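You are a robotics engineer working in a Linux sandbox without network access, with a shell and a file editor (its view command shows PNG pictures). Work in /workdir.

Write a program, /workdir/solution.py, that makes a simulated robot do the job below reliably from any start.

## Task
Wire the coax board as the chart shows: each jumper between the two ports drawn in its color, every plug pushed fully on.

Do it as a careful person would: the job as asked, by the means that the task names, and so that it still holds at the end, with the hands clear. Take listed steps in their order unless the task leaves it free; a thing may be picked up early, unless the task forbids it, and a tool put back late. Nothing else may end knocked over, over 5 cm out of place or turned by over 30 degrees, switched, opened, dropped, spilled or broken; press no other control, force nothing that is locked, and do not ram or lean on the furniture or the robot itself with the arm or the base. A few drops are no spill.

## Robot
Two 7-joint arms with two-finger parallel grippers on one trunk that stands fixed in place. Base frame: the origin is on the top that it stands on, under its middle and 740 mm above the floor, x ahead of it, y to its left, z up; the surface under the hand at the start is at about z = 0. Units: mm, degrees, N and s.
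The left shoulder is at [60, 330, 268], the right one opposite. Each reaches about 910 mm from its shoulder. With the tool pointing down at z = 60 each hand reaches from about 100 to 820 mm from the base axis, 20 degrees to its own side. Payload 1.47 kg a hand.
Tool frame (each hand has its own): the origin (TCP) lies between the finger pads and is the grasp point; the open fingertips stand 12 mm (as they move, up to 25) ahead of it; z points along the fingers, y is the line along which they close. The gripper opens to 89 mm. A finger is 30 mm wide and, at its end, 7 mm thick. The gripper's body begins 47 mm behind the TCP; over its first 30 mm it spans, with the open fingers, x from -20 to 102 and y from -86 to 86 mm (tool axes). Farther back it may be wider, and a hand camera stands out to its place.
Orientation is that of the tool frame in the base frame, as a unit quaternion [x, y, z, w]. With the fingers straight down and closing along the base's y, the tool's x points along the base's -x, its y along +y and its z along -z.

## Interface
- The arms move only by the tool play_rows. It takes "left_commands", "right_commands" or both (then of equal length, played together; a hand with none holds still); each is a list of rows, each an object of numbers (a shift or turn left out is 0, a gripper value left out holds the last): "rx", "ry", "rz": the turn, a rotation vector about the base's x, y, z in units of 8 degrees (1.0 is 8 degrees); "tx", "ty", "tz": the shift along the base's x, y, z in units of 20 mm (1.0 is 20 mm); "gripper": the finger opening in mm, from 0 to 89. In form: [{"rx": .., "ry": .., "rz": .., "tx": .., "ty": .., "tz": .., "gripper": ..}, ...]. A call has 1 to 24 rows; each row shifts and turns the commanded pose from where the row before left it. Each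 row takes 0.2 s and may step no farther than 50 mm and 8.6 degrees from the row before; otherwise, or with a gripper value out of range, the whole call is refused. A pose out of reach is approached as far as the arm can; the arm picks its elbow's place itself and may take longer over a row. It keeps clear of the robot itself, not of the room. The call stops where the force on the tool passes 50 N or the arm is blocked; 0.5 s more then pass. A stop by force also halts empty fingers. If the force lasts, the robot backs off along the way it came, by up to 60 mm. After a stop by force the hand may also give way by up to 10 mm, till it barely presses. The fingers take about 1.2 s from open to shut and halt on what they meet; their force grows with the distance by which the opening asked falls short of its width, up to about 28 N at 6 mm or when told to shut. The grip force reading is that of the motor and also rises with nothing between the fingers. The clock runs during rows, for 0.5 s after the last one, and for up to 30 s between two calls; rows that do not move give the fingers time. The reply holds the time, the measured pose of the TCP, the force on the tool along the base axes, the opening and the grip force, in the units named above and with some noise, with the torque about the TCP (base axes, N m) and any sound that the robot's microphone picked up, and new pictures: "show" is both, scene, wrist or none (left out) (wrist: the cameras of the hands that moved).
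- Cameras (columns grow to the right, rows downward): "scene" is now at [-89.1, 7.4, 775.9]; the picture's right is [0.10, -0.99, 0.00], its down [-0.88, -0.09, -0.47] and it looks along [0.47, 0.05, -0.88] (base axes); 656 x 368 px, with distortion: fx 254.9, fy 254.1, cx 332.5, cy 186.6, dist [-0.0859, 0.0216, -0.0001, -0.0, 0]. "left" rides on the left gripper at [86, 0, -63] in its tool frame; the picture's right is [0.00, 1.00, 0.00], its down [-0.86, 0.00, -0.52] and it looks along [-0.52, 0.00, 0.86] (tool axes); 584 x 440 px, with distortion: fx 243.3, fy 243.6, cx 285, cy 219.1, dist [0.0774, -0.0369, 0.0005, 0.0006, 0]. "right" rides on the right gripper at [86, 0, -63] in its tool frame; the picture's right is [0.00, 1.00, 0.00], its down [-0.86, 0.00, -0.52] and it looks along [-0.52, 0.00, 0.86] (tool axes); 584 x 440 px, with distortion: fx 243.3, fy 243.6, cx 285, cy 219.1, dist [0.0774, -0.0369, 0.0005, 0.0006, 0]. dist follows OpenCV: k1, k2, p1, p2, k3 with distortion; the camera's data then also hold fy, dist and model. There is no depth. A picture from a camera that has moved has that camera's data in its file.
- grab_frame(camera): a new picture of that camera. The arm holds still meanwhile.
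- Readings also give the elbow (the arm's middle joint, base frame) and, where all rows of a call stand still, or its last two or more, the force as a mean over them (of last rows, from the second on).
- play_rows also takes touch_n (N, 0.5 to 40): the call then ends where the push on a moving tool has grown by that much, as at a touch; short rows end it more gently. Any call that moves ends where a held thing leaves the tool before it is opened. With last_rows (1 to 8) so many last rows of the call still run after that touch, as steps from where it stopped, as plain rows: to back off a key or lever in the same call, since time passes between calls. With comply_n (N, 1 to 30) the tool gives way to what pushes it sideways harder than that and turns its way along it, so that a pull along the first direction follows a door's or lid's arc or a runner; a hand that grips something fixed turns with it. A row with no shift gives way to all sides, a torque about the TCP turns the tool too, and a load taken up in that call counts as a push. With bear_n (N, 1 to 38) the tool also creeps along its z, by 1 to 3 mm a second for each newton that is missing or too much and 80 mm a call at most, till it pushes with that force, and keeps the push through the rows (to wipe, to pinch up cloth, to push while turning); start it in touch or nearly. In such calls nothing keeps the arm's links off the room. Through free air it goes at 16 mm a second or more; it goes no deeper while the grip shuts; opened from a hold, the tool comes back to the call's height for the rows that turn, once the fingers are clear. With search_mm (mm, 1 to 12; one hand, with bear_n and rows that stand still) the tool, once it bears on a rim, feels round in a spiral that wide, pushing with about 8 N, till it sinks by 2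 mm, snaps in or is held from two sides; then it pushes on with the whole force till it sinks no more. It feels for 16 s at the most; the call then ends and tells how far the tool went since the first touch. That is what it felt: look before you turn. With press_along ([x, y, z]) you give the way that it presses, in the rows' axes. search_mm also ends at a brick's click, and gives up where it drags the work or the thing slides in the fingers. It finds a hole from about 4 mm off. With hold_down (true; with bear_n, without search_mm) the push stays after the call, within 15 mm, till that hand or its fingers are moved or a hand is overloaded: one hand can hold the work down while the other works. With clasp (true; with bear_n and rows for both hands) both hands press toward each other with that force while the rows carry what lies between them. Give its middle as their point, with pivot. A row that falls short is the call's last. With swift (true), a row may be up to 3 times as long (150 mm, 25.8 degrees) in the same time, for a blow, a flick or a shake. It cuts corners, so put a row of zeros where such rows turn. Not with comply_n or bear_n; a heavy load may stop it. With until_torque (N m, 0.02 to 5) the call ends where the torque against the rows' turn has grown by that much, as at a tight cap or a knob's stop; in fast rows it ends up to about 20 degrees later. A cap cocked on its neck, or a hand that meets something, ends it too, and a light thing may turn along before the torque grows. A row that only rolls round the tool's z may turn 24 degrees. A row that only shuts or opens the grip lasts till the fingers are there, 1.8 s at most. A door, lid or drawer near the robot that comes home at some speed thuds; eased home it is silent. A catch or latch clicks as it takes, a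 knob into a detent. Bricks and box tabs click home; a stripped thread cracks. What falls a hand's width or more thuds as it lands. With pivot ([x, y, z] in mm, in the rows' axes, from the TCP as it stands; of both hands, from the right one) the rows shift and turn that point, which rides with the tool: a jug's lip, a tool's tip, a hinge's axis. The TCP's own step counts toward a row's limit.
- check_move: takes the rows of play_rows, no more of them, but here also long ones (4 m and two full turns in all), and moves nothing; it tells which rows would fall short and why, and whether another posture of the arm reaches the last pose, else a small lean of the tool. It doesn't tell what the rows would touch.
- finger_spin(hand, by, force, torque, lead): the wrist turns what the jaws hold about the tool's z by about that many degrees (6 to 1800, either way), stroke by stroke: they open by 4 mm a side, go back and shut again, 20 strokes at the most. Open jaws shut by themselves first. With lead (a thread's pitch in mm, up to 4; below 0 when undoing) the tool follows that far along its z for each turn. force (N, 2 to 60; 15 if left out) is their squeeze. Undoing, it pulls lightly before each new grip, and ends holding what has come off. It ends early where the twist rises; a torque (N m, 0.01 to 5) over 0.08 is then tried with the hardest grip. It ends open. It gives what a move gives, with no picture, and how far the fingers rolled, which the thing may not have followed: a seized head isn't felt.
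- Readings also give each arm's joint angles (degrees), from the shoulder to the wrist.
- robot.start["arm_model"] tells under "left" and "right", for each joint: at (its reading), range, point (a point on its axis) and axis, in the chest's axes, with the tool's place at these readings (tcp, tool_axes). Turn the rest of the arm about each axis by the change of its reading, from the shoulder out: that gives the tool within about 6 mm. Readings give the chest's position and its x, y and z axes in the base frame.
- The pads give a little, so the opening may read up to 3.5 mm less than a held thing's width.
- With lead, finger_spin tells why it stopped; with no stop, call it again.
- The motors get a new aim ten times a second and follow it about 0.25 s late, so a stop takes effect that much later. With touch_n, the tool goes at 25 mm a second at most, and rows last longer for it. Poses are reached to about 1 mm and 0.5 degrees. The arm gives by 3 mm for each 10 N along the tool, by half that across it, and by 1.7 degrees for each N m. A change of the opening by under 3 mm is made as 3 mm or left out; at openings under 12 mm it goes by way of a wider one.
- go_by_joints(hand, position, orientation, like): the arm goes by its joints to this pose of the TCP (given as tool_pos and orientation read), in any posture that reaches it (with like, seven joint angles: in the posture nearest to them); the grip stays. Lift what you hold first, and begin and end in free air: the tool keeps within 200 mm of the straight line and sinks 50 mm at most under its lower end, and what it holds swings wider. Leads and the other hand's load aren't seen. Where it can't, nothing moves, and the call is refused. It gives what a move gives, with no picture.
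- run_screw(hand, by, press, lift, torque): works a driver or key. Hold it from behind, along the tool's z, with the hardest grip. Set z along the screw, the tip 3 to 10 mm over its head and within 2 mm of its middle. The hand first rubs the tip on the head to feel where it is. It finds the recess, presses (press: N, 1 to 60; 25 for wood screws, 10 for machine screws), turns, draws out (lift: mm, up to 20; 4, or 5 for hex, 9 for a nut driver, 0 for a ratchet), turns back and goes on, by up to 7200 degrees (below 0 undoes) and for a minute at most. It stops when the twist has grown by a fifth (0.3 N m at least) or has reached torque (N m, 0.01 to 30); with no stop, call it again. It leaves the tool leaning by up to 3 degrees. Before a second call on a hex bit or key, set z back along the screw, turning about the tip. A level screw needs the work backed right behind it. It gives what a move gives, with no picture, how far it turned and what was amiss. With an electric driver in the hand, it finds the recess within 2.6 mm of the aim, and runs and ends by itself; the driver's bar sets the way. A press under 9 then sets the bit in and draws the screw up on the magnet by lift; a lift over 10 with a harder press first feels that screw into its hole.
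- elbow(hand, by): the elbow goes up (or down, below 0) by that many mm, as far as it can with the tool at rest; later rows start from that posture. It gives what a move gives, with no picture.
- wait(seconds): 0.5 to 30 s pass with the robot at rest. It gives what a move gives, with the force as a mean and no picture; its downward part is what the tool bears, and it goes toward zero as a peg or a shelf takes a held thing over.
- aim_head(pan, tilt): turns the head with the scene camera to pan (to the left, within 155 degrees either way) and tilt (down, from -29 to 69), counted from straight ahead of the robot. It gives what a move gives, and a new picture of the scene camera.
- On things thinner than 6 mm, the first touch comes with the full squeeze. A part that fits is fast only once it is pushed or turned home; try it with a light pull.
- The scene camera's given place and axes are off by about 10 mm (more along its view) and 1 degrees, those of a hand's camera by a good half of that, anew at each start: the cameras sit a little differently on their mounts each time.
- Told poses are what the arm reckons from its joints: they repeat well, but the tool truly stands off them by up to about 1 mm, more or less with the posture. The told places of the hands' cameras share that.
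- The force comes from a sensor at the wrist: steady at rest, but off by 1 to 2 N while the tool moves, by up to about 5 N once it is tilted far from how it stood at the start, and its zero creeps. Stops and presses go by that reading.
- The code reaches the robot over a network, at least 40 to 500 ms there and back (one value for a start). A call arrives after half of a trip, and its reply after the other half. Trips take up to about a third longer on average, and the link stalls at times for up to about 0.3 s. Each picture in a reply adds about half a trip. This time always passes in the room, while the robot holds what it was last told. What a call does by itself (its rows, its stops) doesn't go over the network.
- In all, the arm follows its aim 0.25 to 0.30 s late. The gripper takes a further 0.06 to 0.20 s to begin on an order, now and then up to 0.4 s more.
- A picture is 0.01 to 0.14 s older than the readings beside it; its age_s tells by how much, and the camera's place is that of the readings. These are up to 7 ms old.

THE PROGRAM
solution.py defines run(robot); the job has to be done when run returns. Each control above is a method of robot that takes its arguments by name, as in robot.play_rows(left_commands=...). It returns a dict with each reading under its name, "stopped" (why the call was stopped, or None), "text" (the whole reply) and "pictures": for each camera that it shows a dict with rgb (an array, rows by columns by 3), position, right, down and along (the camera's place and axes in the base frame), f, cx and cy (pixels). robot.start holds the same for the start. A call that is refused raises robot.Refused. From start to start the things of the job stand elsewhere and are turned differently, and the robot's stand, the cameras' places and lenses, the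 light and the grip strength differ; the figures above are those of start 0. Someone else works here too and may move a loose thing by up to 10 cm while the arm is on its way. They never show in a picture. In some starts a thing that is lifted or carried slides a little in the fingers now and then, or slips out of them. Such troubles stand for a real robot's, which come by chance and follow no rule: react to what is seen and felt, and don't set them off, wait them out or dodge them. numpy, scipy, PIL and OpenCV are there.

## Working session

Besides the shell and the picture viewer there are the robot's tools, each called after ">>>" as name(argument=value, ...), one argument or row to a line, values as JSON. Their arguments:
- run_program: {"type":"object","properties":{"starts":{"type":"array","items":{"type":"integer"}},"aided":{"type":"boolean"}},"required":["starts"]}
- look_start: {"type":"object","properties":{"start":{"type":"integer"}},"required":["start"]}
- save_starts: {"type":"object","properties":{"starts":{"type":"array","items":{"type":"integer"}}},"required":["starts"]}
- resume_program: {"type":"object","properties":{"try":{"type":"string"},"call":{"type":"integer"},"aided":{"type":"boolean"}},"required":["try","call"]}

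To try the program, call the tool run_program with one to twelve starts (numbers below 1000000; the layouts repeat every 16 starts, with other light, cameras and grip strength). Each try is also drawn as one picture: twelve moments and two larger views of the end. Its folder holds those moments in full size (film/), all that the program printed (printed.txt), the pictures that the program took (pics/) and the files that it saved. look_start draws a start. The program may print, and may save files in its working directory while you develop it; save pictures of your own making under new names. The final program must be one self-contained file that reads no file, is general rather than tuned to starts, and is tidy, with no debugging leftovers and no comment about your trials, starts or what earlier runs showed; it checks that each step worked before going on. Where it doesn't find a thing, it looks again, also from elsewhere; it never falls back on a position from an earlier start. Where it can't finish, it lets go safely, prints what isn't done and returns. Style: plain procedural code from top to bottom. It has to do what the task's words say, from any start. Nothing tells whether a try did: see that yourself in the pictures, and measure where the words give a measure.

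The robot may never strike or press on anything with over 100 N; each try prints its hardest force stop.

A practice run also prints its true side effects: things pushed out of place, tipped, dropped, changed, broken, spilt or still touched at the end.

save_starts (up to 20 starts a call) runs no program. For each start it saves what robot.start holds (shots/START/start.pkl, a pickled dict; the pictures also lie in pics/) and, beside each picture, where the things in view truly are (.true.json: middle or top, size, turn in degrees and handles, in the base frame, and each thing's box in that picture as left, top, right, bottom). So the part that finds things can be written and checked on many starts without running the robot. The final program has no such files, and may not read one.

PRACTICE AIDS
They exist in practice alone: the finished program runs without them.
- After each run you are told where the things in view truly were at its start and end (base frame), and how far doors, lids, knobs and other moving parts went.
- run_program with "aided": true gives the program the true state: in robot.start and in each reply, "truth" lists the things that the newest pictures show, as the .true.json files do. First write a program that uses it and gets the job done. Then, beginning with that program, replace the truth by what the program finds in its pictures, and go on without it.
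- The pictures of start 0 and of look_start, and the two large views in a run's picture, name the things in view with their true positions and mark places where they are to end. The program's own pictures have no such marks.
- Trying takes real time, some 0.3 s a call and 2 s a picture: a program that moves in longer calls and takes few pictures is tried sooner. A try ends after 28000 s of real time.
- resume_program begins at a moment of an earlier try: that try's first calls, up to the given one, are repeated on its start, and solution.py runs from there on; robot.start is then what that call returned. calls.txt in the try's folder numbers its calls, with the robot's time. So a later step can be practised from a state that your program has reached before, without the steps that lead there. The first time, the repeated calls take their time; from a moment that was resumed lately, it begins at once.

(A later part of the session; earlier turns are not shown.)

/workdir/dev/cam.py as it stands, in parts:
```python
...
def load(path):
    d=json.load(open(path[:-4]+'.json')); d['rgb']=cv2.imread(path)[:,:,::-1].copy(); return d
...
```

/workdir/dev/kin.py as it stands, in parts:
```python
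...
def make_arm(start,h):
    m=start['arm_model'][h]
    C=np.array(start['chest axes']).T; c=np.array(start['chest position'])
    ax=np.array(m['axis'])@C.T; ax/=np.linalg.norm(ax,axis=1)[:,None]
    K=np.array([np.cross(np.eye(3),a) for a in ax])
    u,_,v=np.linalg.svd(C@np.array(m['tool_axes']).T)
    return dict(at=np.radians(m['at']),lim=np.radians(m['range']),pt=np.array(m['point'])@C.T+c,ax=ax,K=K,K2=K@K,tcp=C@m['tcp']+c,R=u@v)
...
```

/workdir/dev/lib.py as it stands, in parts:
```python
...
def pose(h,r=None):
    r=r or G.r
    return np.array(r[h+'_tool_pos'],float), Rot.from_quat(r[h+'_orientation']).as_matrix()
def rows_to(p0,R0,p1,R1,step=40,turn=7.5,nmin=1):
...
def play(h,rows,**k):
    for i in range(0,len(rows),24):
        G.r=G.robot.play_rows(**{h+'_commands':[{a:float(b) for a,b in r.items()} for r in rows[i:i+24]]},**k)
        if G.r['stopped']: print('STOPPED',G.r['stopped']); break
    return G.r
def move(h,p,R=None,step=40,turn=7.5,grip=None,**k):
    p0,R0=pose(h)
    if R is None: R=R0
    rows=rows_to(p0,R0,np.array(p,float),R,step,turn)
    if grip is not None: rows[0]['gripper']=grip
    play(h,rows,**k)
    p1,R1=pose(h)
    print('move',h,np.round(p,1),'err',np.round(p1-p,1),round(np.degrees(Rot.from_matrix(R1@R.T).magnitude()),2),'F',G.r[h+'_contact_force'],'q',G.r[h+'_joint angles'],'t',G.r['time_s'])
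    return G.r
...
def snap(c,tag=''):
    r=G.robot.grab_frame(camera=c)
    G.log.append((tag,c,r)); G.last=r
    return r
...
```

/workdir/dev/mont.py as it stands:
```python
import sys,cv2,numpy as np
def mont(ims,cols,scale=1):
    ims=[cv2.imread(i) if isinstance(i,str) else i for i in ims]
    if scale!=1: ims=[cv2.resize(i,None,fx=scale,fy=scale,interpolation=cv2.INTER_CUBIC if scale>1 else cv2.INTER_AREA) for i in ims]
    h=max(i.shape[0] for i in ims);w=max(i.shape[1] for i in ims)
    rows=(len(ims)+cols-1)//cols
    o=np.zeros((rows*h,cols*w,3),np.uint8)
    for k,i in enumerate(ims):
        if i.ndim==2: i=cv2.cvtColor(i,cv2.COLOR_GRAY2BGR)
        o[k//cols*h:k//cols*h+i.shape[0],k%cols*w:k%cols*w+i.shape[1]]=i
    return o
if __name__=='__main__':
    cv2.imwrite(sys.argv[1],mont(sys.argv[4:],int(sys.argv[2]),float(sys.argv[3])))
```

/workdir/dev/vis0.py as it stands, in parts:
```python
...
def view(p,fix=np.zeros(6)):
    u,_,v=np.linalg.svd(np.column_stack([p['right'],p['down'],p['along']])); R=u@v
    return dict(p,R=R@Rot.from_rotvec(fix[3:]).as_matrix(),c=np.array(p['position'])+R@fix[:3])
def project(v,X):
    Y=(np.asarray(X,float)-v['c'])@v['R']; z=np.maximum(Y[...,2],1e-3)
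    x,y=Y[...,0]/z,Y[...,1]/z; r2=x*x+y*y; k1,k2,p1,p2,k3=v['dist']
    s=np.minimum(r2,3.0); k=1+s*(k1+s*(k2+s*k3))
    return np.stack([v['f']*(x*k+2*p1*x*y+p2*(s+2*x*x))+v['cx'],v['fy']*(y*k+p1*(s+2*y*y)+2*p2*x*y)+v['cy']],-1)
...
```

View /workdir/dev/a.png

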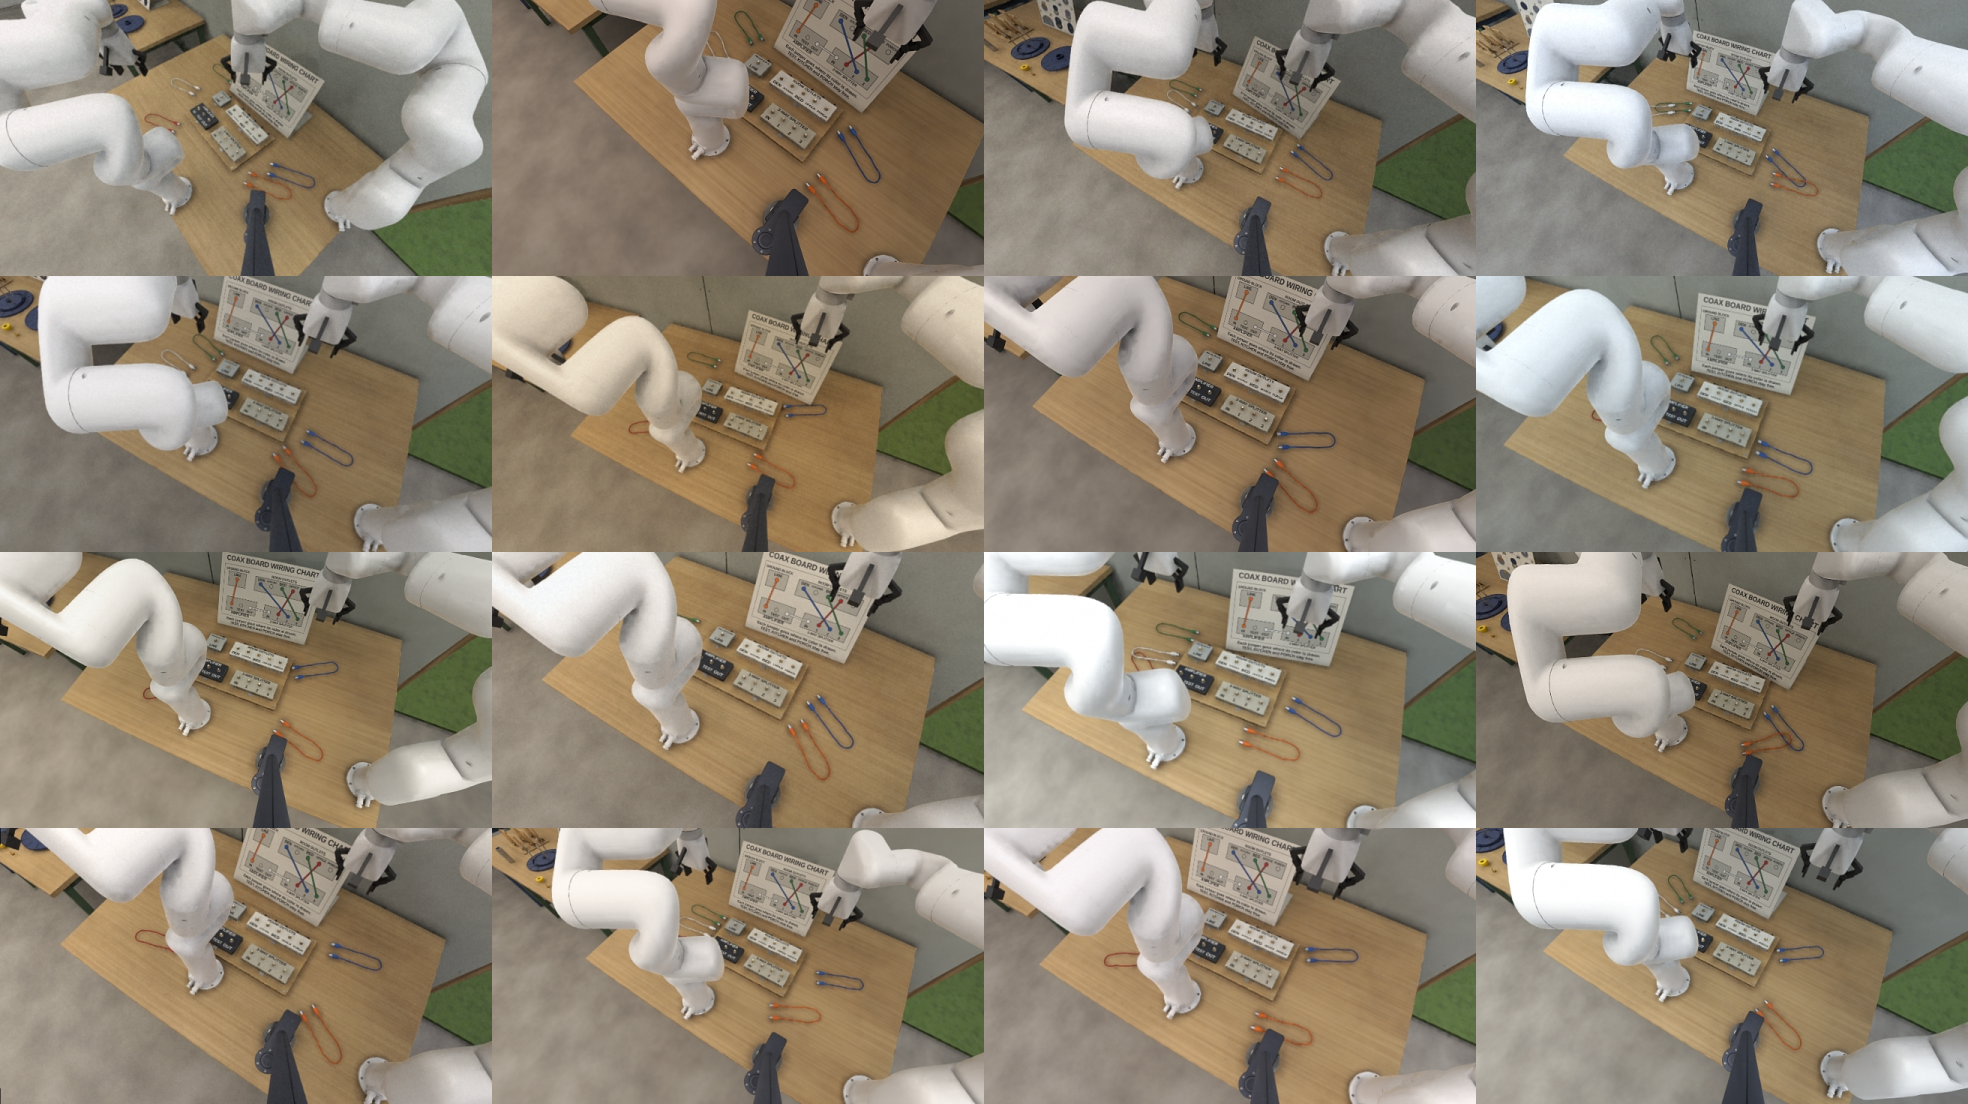

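```bash
mkdir -p /workdir/src && cd /workdir && cat > src/a_head.py <<'EOF'
"""Wires the coax board as its chart shows.

One hand lifts a jumper by a plug, so that the other plug hangs mouth down. The second hand takes
that plug, the first lets go and takes its own end again in the same way. Both hands then carry
the plugs to their ports and push them on till they snap.

A pose is (x, y, z, yaw, tilt, side) in mm and degrees: yaw is the bearing of the hand camera from
the fingers, tilt leans the wrist toward that bearing, side leans it across.
"""
from types import SimpleNamespace

import cv2
import numpy as np
from scipy.optimize import least_squares
from scipy.spatial.transform import Rotation

HANDS = ('left', 'right')
OTHER = {'left': 'right', 'right': 'left'}
UP = np.array([0., 0., 1.])
CAMERA = np.array([86., 0., -63.])

# The board in its own frame (x toward the chart, y to the left): the tops of the ports, and the
# devices as x range, y range and brightness.
PORT_NAMES = ('splitter 3', 'splitter 2', 'splitter 1', 'splitter IN', 'amplifier OUT', 'amplifier TEST',
              'amplifier IN', 'PORCH', 'OFFICE', 'BED', 'KITCHEN', 'DEN', 'LINE')
PORTS = np.array([(-64, y, 50) for y in (-155, -111, -67, -23, 64.3, 109.3, 154.4)]
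                 + [(64.4, y, 50) for y in (-152.7, -105.7, -58.4, -11.4, 35.6, 142)])
DEVICES = ((-101, -33, -178, 0, .6), (-103, -29, 37, 178, 0), (26, 96, -180, 59, 1), (27, 96, 100, 179, .5))
DEVICE_TOP = 37
CHART_LEAN = 30

bot = SimpleNamespace()


class Trouble(Exception):
    """A step did not work."""


def unit(v):
    v = np.asarray(v, float)
    return v / np.linalg.norm(v, axis=-1, keepdims=True)


def length(v):
    return np.linalg.norm(v, axis=-1)


def bearing(v):
    return np.degrees(np.arctan2(v[1], v[0]))


def about_z(degrees):
    return Rotation.from_euler('z', degrees, degrees=True).as_matrix()


def wrap(degrees):
    return (degrees + 180) % 360 - 180


def on_board(points, board=None):
    """Takes points from the board's frame to the base frame."""
    x, y, yaw = bot.board if board is None else board
    return np.asarray(points, float) @ about_z(yaw).T + [x, y, 0]


def in_board(points):
    return (np.asarray(points, float) - [*bot.board[:2], 0]) @ about_z(bot.board[2])


EOF
cat > src/b_motion.py <<'EOF'
# ---------------------------------------------------------------- the arms and what they may hit

def build_arm(start, hand):
    """The joints of an arm, and balls that cover its links."""
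    model = start['arm_model'][hand]
    chest, origin = np.array(start['chest axes']).T, np.array(start['chest position'])
    w = unit(np.array(model['axis']) @ chest.T)
    p = np.array(model['point']) @ chest.T + origin
    cross = np.array([np.cross(np.eye(3), axis) for axis in w])
    upper, fore = unit(p[2] - p[1]), w[4] * np.sign(w[4] @ (p[3] - p[4]))
    links = [
        [(*p[0, :2], z, r) for z, r in ((0, 66), (55, 57), (105, 57), (155, 57), (210, 58), (265, 60))],
        [(*(p[1] + upper * d + w[1] * s), r) for d, s, r in ((0, 70, 60), (75, 60, 58), (145, 20, 58), (215, 0, 56))],
        [(*(p[2] - upper * 15), 55), (*p[3], 58)],
        [(*(p[3] - w[3] * 65), 55), (*(p[4] + fore * 280 - w[3] * 35), 58), (*(p[4] + fore * 215), 55)],
        [(*(p[4] + fore * d + w[5] * s), r) for d, s, r in ((150, 0, 54), (80, -15, 56), (0, -45, 50))],
        [(*(p[4] + w[5] * 10), 52)]]
    return SimpleNamespace(
        at=np.radians(model['at']), limits=np.radians(model['range']), points=p, axes=w, cross=cross,
        cross2=cross @ cross, links=[np.array(balls) for balls in links], tcp=chest @ model['tcp'] + origin,
        frame=Rotation.from_matrix(chest @ np.array(model['tool_axes']).T).as_matrix())


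def hand_balls(width):
    """Balls over the hand in its tool frame; the first eight are its fingers."""
    tip, y = 25.5 - 13.5 * (width / 89) ** 2, width / 2
    half = [(-11, y + 4, tip - 5, 5), (11, y + 4, tip - 5, 5), (-8, y + 7, tip - 21, 9), (8, y + 7, tip - 21, 9),
            (0, y + 13, -22, 17), (0, y + 22, -45, 18), (5, 16, -68, 31), (3, 16, -100, 35), (92, 10, -81, 21)]
    middle = [(0, 0, -135, 43), (0, 0, -175, 43), (0, 0, -212, 45), (0, 0, -250, 49), (-40, 0, -100, 28),
              (62, 0, -106, 14)]
    return np.array([(x, s * y, z, r) for x, y, z, r in half for s in (-1, 1)] + middle, float)


def forward(arm, q):
    """For many postures at once: the tool's place and axes, the joints' points and axes, the links' frames."""
    frame, shift = np.broadcast_to(np.eye(3), (len(q), 3, 3)), np.zeros((len(q), 3))
    points, axes, links = [], [], []
    for j, angle in enumerate((q - arm.at).T[..., None, None]):
        points.append(frame @ arm.points[j] + shift)
        axes.append(frame @ arm.axes[j])
        frame = frame @ (np.eye(3) + np.sin(angle) * arm.cross[j] + (1 - np.cos(angle)) * arm.cross2[j])
        shift = points[j] - frame @ arm.points[j]
        links.append((frame, shift))
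    return frame @ arm.tcp + shift, frame @ arm.frame, np.stack(points, 1), np.stack(axes, 1), links


def body_balls(hand, q, width):
    """Centres and radii of the balls of a hand and then of its arm, for many postures."""
    arm, own = bot.arms[hand], hand_balls(width)
    tcp, frame, _, _, links = forward(arm, q)
    parts = [(own, (frame, tcp)), *zip(arm.links, links)]
    centres = [balls[:, :3] @ axes.transpose(0, 2, 1) + shift[:, None] for balls, (axes, shift) in parts]
    return np.concatenate(centres, 1), np.concatenate([balls[:, 3] for balls, _ in parts])


def axes_of(poses):
    poses = np.asarray(poses, float)
    turns = Rotation.from_euler('ZYX', poses[..., 3:].reshape(-1, 3), degrees=True).as_matrix()
    return turns.reshape(*poses.shape[:-1], 3, 3) * [1, -1, -1]


def pose_from(place, axes):
    return np.r_[place, Rotation.from_matrix(axes * [1, -1, -1]).as_euler('ZYX', degrees=True)]


def pose_of(hand):
    return pose_from(bot.now[hand + '_tool_pos'], Rotation.from_quat(bot.now[hand + '_orientation']).as_matrix())


def joints_of(hand):
    return np.radians(bot.now[hand + '_joint angles'])


def pose_with(point, place, angles):
    """The pose with these angles that puts a point of the tool frame at a place."""
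    return np.r_[place - axes_of([0, 0, 0, *angles]) @ point, angles]


def shifted(pose, by):
    return np.r_[pose[:3] + by, pose[3:]]


def backed(pose, by):
    return shifted(pose, -by * axes_of(pose)[:, 2])


def follow(hand, paths):
    """The postures that the arm takes along each path, and how far it misses the path."""
    arm = bot.arms[hand]
    q, postures, miss = np.tile(joints_of(hand), (len(paths), 1)), [], np.zeros(len(paths))
    for poses, wanted in zip(paths.swapaxes(0, 1), axes_of(paths).swapaxes(0, 1)):
        for _ in range(3):
            tcp, frame, points, axes, _ = forward(arm, q)
            turn = np.cross(frame, wanted, axis=1).sum(2) / 2
            error = np.c_[(poses[:, :3] - tcp) / 300, turn]
            jacobian = np.concatenate([np.cross(axes, tcp[:, None] - points) / 300, axes], 2)
            normal = jacobian.transpose(0, 2, 1) @ jacobian + 2e-3 * np.eye(6)
            q = q + np.clip((jacobian @ np.linalg.solve(normal, error[..., None]))[..., 0], -.4, .4)
        miss = np.maximum(miss, 300 * length(error))
        postures.append(q)
    return np.stack(postures, 1), miss


def room():
    """What stands on the table: boxes as (middle, axes, half sizes), and balls."""
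    head = np.array(bot.head)
    balls = [(0, 0, 25, 55), (0, 0, 80, 52), (50, 0, 92, 30), (*head, 90)]
    balls += [(*(head * [k, k, 1] * [1, 1, k] + [15, 0, 0]), 42) for k in np.arange(.17, .95, .07)]
    boxes = []
    if bot.board is not None:
        axes = about_z(bot.board[2])
        boxes += [(on_board([0, 0, 0]), axes, (125, 200, 14)), (on_board([600, 0, 0]), axes, (200, 2000, 2000))]
        boxes += [(on_board([(x0 + x1) / 2, (y0 + y1) / 2, 0]), axes, ((x1 - x0) / 2, (y1 - y0) / 2, DEVICE_TOP))
                  for x0, x1, y0, y1, _ in DEVICES]
        balls += [(*top[:2], 43, 7) for top in on_board(PORTS)]
        balls += [(*top[:2], z, 9) for top in on_board(PORTS[sorted(bot.seated)]) for z in (55, 68, 82)]
    if bot.chart is not None:
        foot, axes = chart_frame(bot.chart)
        boxes.append((foot + axes @ [0, 150, -70], axes, (215, 162, 75)))
    return boxes, np.array(balls + bot.loose, float)


def ball_gaps(centres, radii, others, other_radii):
    """For each ball, the gap to the nearest of the others."""
    a, b = centres.astype(np.float32), others.astype(np.float32)
    square = (a * a).sum(-1)[..., None] + (b * b).sum(-1)[..., None, :] - 2 * a @ b.swapaxes(-1, -2)
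    return (np.sqrt(square.clip(0)) - other_radii.astype(np.float32)).min(-1) - radii


def room_gaps(centres, radii):
    boxes, balls = room()
    gaps = ball_gaps(centres, radii, balls[:, :3], balls[:, 3])
    for middle, axes, half in boxes:
        beyond = np.abs((centres - middle) @ axes) - half
        gaps = np.minimum(gaps, length(beyond.clip(0)) + beyond.max(-1).clip(None, 0) - radii)
    return gaps


def body_gaps(hand, postures, width):
    """The free room round each ball of a moving hand and arm."""
    centres, radii = body_balls(hand, postures[hand], width)
    count = len(hand_balls(width))
    gaps = room_gaps(centres, radii)
    gaps[:, 8:] = np.minimum(gaps[:, 8:], centres[:, 8:, 2] - radii[8:])
    others, other_radii = body_balls(OTHER[hand], postures[OTHER[hand]], bot.now[OTHER[hand] + '_width'])
    gaps = np.minimum(gaps, ball_gaps(centres, radii, others, other_radii) - 6)
    trunk, far = slice(count, count + 10), np.r_[:count, -3:0]
    gaps[:, far] = np.minimum(gaps[:, far], ball_gaps(centres[:, far], radii[far], centres[:, trunk], radii[trunk]))
    gaps[:, count:count + 6] = 99
    return gaps


def spread(corners, counts):
    """Poses along the straight stretches between corners, so many on each."""
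    stretches = [corners[..., k, None, :] + np.linspace(0, 1, n + 1)[1:, None] * np.diff(corners, axis=-2)[..., k, None, :]
                 for k, n in enumerate(counts)]
    return np.concatenate(stretches, -2)


def steps_in(corners, mm, degrees):
    """How many steps of at most that size each stretch needs."""
    change = np.diff(corners, axis=-2)
    return np.maximum(length(change[..., :3]) / mm, length(change[..., 3:]) / degrees)


def plan(options, costs=0, width=None, hanging=None):
    """Picks the best of some options, each a list of poses for one hand or for both.

    Every option is tried with the wrist wound either way. Returns the option's index and, for each
    hand, its poses from the present one on. hanging is the stretch of poses in which a cable dangles.
    """
    if not options:
        raise Trouble('there is no pose to try')
    hands = list(options[0])
    index, corners = np.arange(len(options)), {}
    for hand in hands:
        now, poses = pose_of(hand), np.array([option[hand] for option in options], float)[index]
        poses = np.concatenate([np.tile(now, (len(poses), 1, 1)), poses], 1)
        poses[..., 3] = np.unwrap(poses[..., 3], period=360)
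        first = (np.abs(poses[..., 3] - now[3]) > 15).argmax(1)
        turn = poses[np.arange(len(poses)), first, 3] - now[3]
        other_way = poses.copy()
        other_way[..., 3] -= 360 * np.sign(turn)[:, None] * (np.arange(poses.shape[1]) >= first[:, None])
        poses, source = np.concatenate([poses, other_way[first > 0]]), np.r_[:len(poses), np.flatnonzero(first > 0)]
        keep = ends_in_range(hand, poses)
        corners = {**{h: c[source[keep]] for h, c in corners.items()}, hand: poses[keep]}
        index = index[source[keep]]
    if not len(index):
        raise Trouble('the wrist cannot turn that way')
    counts = np.ceil(np.max([steps_in(c, 45, 15) for c in corners.values()], (0, 1)) + .01).astype(int)
    cost, postures = np.broadcast_to(costs, len(options))[index].astype(float), {}
    for hand in hands:
        q, miss = follow(hand, spread(corners[hand], counts))
        limits, begin = bot.arms[hand].limits, joints_of(hand)
        spare = np.degrees(np.minimum(q - limits[:, 0], limits[:, 1] - q))
        needed = np.minimum(12, np.degrees(np.minimum(begin - limits[:, 0], limits[:, 1] - begin)) - 3)
        cost += np.where((miss > 4) | (spare < needed).any((1, 2)), np.inf, 0)
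        cost += 3 * np.exp(-spare.min(1).clip(0) / 15).sum(1) + .06 * np.abs(np.diff(q, axis=1)).sum((1, 2))
        cost += .15 * (q[:, -1, [2, 4]] ** 2).sum(1) + 2 * np.exp(-np.abs(q[..., 5]).min(1) / .2)
        postures[hand] = q
    trial = np.argsort(cost)[:min(np.isfinite(cost).sum(), 150)]
    if not len(trial):
        raise Trouble('the place is out of reach')
    cost, still = cost[trial], {hand: joints_of(hand)[None] for hand in HANDS}
    moving = {**still, **{hand: q[trial].reshape(-1, 7) for hand, q in postures.items()}}
    for hand in hands:
        opening = width or bot.now[hand + '_width']
        gaps = body_gaps(hand, moving, opening).reshape(len(trial), counts.sum(), -1)
        at_start = body_gaps(hand, still, opening)[0]
        cost += np.where((gaps < np.minimum(at_start - 4, 0)).any((1, 2)), np.inf, 0)
        cost += np.exp(-gaps.min(1).clip(0) / 12).sum(1) + 3 * np.exp(-gaps.clip(0) / 25).sum(2).mean(1) / 10
        if hanging:
            ends = np.r_[0, counts.cumsum()]
            tcp = spread(corners[hand][trial], counts)[:, ends[hanging[0]]:ends[hanging[1]], None, :3]
            cable = tcp - np.outer([90, 160, 230, 300], UP)
            other, radii = body_balls(OTHER[hand], still[OTHER[hand]], 89)
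            free = np.minimum(room_gaps(cable, 0), ball_gaps(cable, 0, other[0], radii))
            cost += 6 * np.exp(-free.min((1, 2)).clip(0) / 40)
    if not np.isfinite(cost.min()):
        raise Trouble('there is no clear way')
    best = trial[cost.argmin()]
    return index[best], {hand: corners[hand][best] for hand in hands}


def ends_in_range(hand, corners):
    """Leaves out ways that would plainly wind the last joint past its stop."""
    arm = bot.arms[hand]
    offset = spread(corners, [4] * (corners.shape[1] - 1))[..., :2] - arm.points[0, :2]
    swing = np.degrees(np.unwrap(np.arctan2(offset[..., 1], offset[..., 0])))[:, 3::4]
    swing -= bearing(corners[0, 0, :2] - arm.points[0, :2])
    sense = np.sign(arm.axes[6] @ arm.frame[:, 2])
    last = bot.now[hand + '_joint angles'][6] + sense * (swing - (corners[:, 1:, 3] - corners[:, :1, 3]))
    return (np.abs(last) < 235).all(1)


def play(rows, **settings):
    bot.now = bot.robot.play_rows(**{hand + '_commands': r for hand, r in rows.items()}, **settings)
    return bot.now


def rows_through(hand, poses):
    poses = np.vstack([pose_of(hand), poses])
    axes = axes_of(poses)
    turns = Rotation.from_matrix(axes[1:] @ axes[:-1].transpose(0, 2, 1)).as_rotvec(degrees=True)
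    values = np.c_[np.diff(poses[:, :3], axis=0) / 20, turns / 8]
    return [dict(zip(('tx', 'ty', 'tz', 'rx', 'ry', 'rz'), row)) for row in values.tolist()]


def travel(corners, speed=45, width=None):
    """Leads the hands along their poses, in eased stages, and checks that they get there."""
    effort = np.r_[0, np.max([steps_in(c, speed, 7.5) for c in corners.values()], 0).cumsum()]
    effort += np.arange(len(effort)) * 1e-6
    stages = np.linspace(0, effort[-1], int(effort[-1] / 15) + 2)
    for begin, end in zip(stages, stages[1:]):
        count = int((end - begin) * np.pi / 2) + 1 + (end - begin < 14)
        marks = begin + (end - begin) * (1 - np.cos(np.linspace(0, np.pi, count + 1)[1:])) / 2
        rows, goals = {}, {}
        for hand, c in corners.items():
            poses = np.column_stack([np.interp(np.r_[begin, marks], effort, column) for column in c.T])
            behind = pose_of(hand) - poses[0]
            behind[3:] = wrap(behind[3:])
            poses += np.linspace(1, 0, len(poses))[:, None] * behind
            rows[hand], goals[hand] = rows_through(hand, poses[1:]), poses[-1]
            if width and begin == 0:
                rows[hand][0]['gripper'] = width
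        if play(rows)['stopped']:
            raise Trouble('the arm was stopped: ' + str(bot.now['stopped']))
        for hand, goal in goals.items():
            off = pose_of(hand) - goal
            if length(off[:3]) > 12 or length(wrap(off[3:])) > 5:
                raise Trouble('the ' + hand + ' hand fell short')


def move(hand, *poses, speed=25, width=None):
    """A short straight move whose way is known to be clear."""
    corners = np.vstack([pose_of(hand), *poses])
    corners[:, 3] = np.unwrap(corners[:, 3], period=360)
    travel({hand: corners}, speed, width)


def ways_to(hand, pose):
    """Three corners each of a direct way to a pose and of some that rise and swing out first."""
    now = pose_of(hand)
    ways = [[now, now, pose]]
    base = bot.arms[hand].points[0] * [1, 1, 0]
    for height, reach in ((max(now[2], pose[2]) + 40, 0), (max(now[2], pose[2], 400), 330)):
        ends = []
        for end in (now, pose):
            outward = end[:3] * [1, 1, 0] - base
            place = base + unit(outward) * max(length(outward), reach) + height * UP
            ends.append(np.r_[place, end[3], end[4] * (reach == 0), 0])
        ways.append([*ends, pose])
    return ways


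def reach(hand, options, costs=0, width=None, speed=45):
    """Takes a hand to the first pose of the best option; its other poses are only checked."""
    ways = [{hand: way + list(option[1:])} for option in options for way in ways_to(hand, option[0])]
    index, corners = plan(ways, np.repeat(np.broadcast_to(costs, len(options)), 3), width)
    travel({hand: corners[hand][:4]}, speed, width)
    return index // 3


def grip(hand, width):
    return play({hand: [{'gripper': width}]})[hand + '_width']


EOF
cat > dev/t4.py <<'EOF'
import sys,pickle; sys.path.insert(0,'dev')
exec(open('src/a_head.py').read()+open('src/b_motion.py').read())
from vis0 import view,project
from cam import load
from mont import mont
def draw(p,Bs,sc=1.5):
    v=view(p); im=cv2.resize(p['rgb'][:,:,::-1],None,fx=sc,fy=sc)
    for b in Bs:
        d=b[:3]-v['c']; n=np.linalg.norm(d)
        if d@v['R'][:,2]<b[3]+40 or d@v['R'][:,2]/n<.45: continue
        e1=np.cross(d,[.1,.2,1]);e1/=np.linalg.norm(e1);e2=np.cross(d/n,e1); a=np.linspace(0,6.29,30)[:,None]
        r=b[3]*n/np.sqrt(max(n*n-b[3]**2,1))
        cv2.polylines(im,[np.clip(project(v,b[:3]+r*(np.cos(a)*e1+np.sin(a)*e2))*sc,-3000,3000).astype(np.int32)],True,(0,200,0),1)
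    return im
def B(h,q,w):
    c,r=body_balls(h,np.radians([q]),w); return np.c_[c[0],r]
ims=[]
for s in (0,5,10):
    st=pickle.load(open(f'shots/{s}/start.pkl','rb'))
    bot.arms={h:build_arm(st,h) for h in HANDS}; bot.head=st['pictures']['scene']['position']; bot.board=None; bot.chart=None; bot.loose=[]
    ims.append(draw(st['pictures']['scene'],np.r_[B('left',st['left_joint angles'],89),B('right',st['right_joint angles'],89)]))
st=pickle.load(open(f'shots/1/start.pkl','rb')); bot.arms={h:build_arm(st,h) for h in HANDS};bot.head=st['pictures']['scene']['position']
pole=room()[1]
qr=[27.5,16.5,31.2,72.6,-13.7,122.8,-9.7]; ql=[-71.3, -44.9, 18.1, 140.2, 12.9, 83.5, 120.2]; qr2=[44.2,35.2,22.1,83.6,-12.4,93.9,3.8]
ims+=[draw(load('runs/008_start1/pics/045_left.png'),np.r_[B('right',qr,15),pole]),
 draw(load('runs/006_start1/pics/024_right.png'),pole),
 draw(load('runs/008_start1/pics/031_left.png'),np.r_[B('right',[39.1,-48.0,3.3,152.7,53.6,27.0,-60.4],15),pole])]
cv2.imwrite('dev/a.png',mont(ims,2))
EOF
python3 dev/t4.py
```

```text
(no output)
```

View /workdir/dev/a.png

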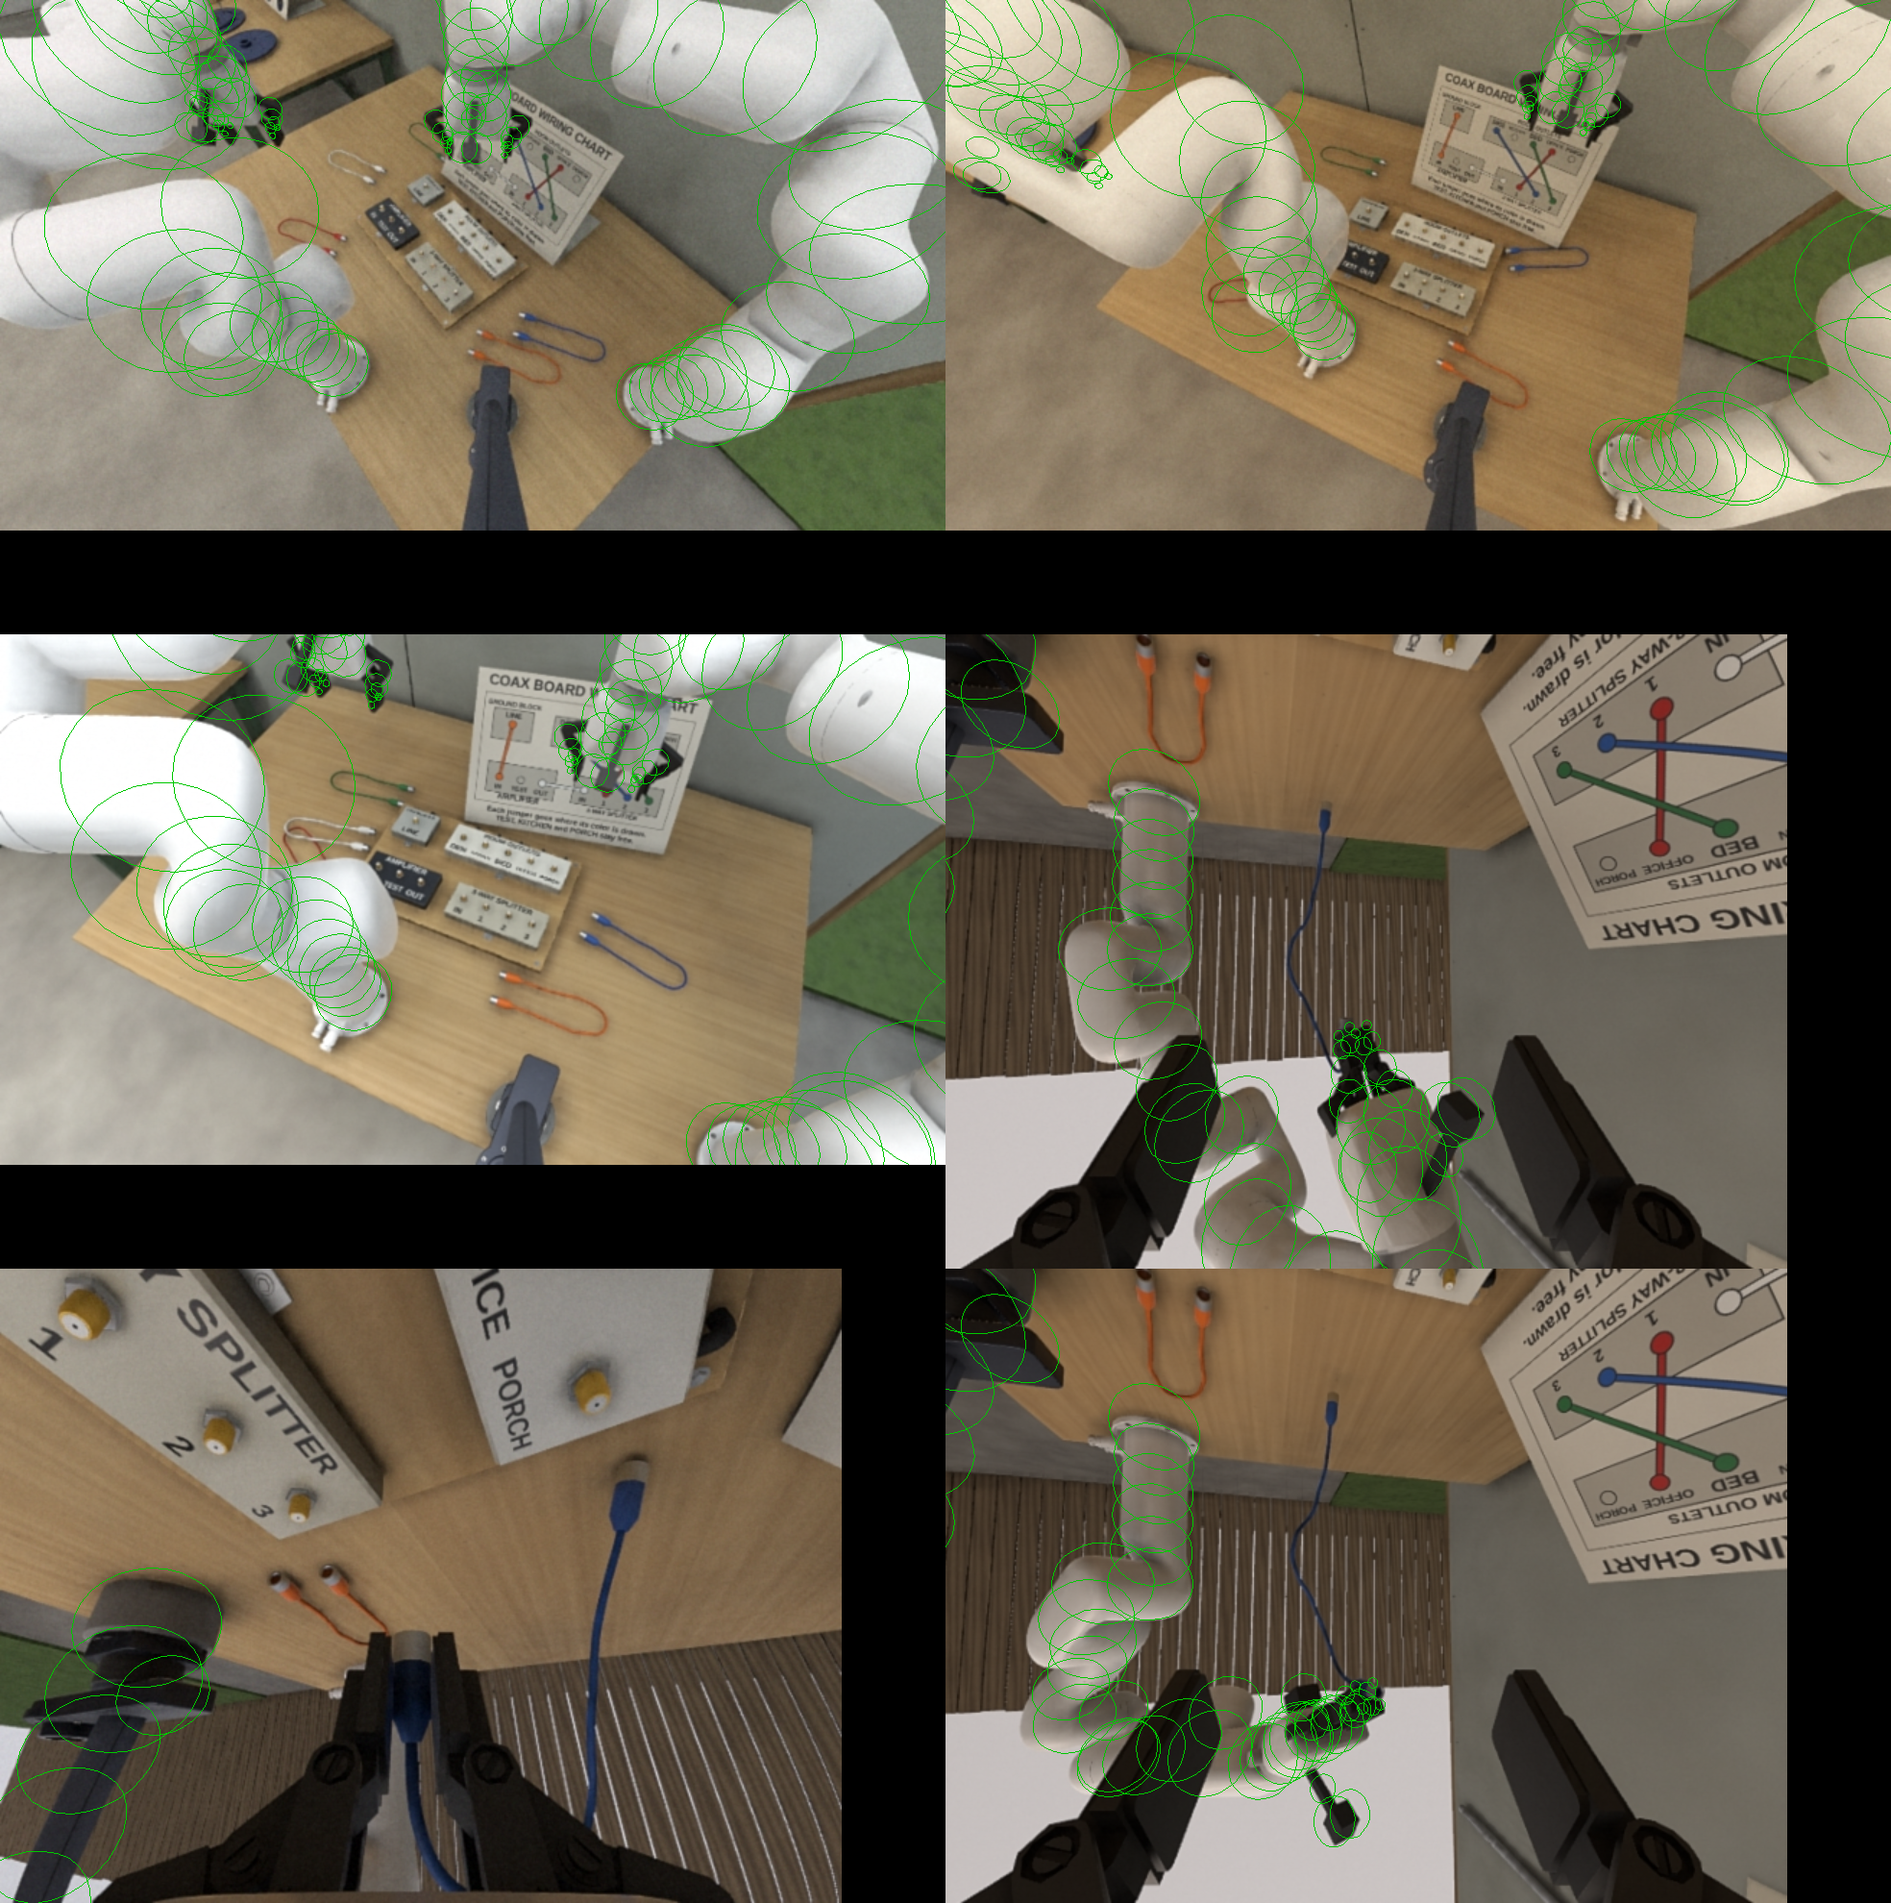

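```bash
cd /workdir && python3 - <<'EOF'
s=open('src/b_motion.py').read()
a=s.index("    links = [\n"); b=s.index("    return SimpleNamespace(\n        at=")
s=s[:a]+'''    aside = w * np.sign(w[0, 2])
    links = [
        [(*p[0, :2], z, r) for z, r in ((0, 66), (55, 57), (105, 57), (155, 57), (210, 58), (265, 60))],
        [(*(p[1] + upper * d + aside[1] * s), r) for d, s, r in ((0, 78, 63), (70, 78, 63), (135, 55, 63), (190, 0, 58))],
        [(*(p[2] - upper * 25), 56), (*p[3], 58)],
        [(*(p[3] - aside[3] * 70), 56), (*(p[4] + fore * 280 - aside[3] * 45), 60), (*(p[4] + fore * 215), 55)],
        [(*(p[4] + fore * d + aside[5] * s), r) for d, s, r in ((150, 0, 54), (80, -25, 58), (0, -55, 52))],
        [(*(p[4] + aside[5] * 10), 52)]]
'''+s[b:]
s=s.replace("(50, 0, 92, 30), (*head, 90)]","(52, 0, 92, 33), (-45, 0, 92, 38), (*head, 90)]")
open('src/b_motion.py','w').write(s)
EOF
python3 dev/t4.py && python3 -c "
import cv2; im=cv2.imread('/workdir/dev/a.png'); cv2.imwrite('/workdir/dev/a.png',cv2.resize(im[:1320],None,fx=.8,fy=.8,interpolation=cv2.INTER_AREA))"
```

```text
(no output)
```

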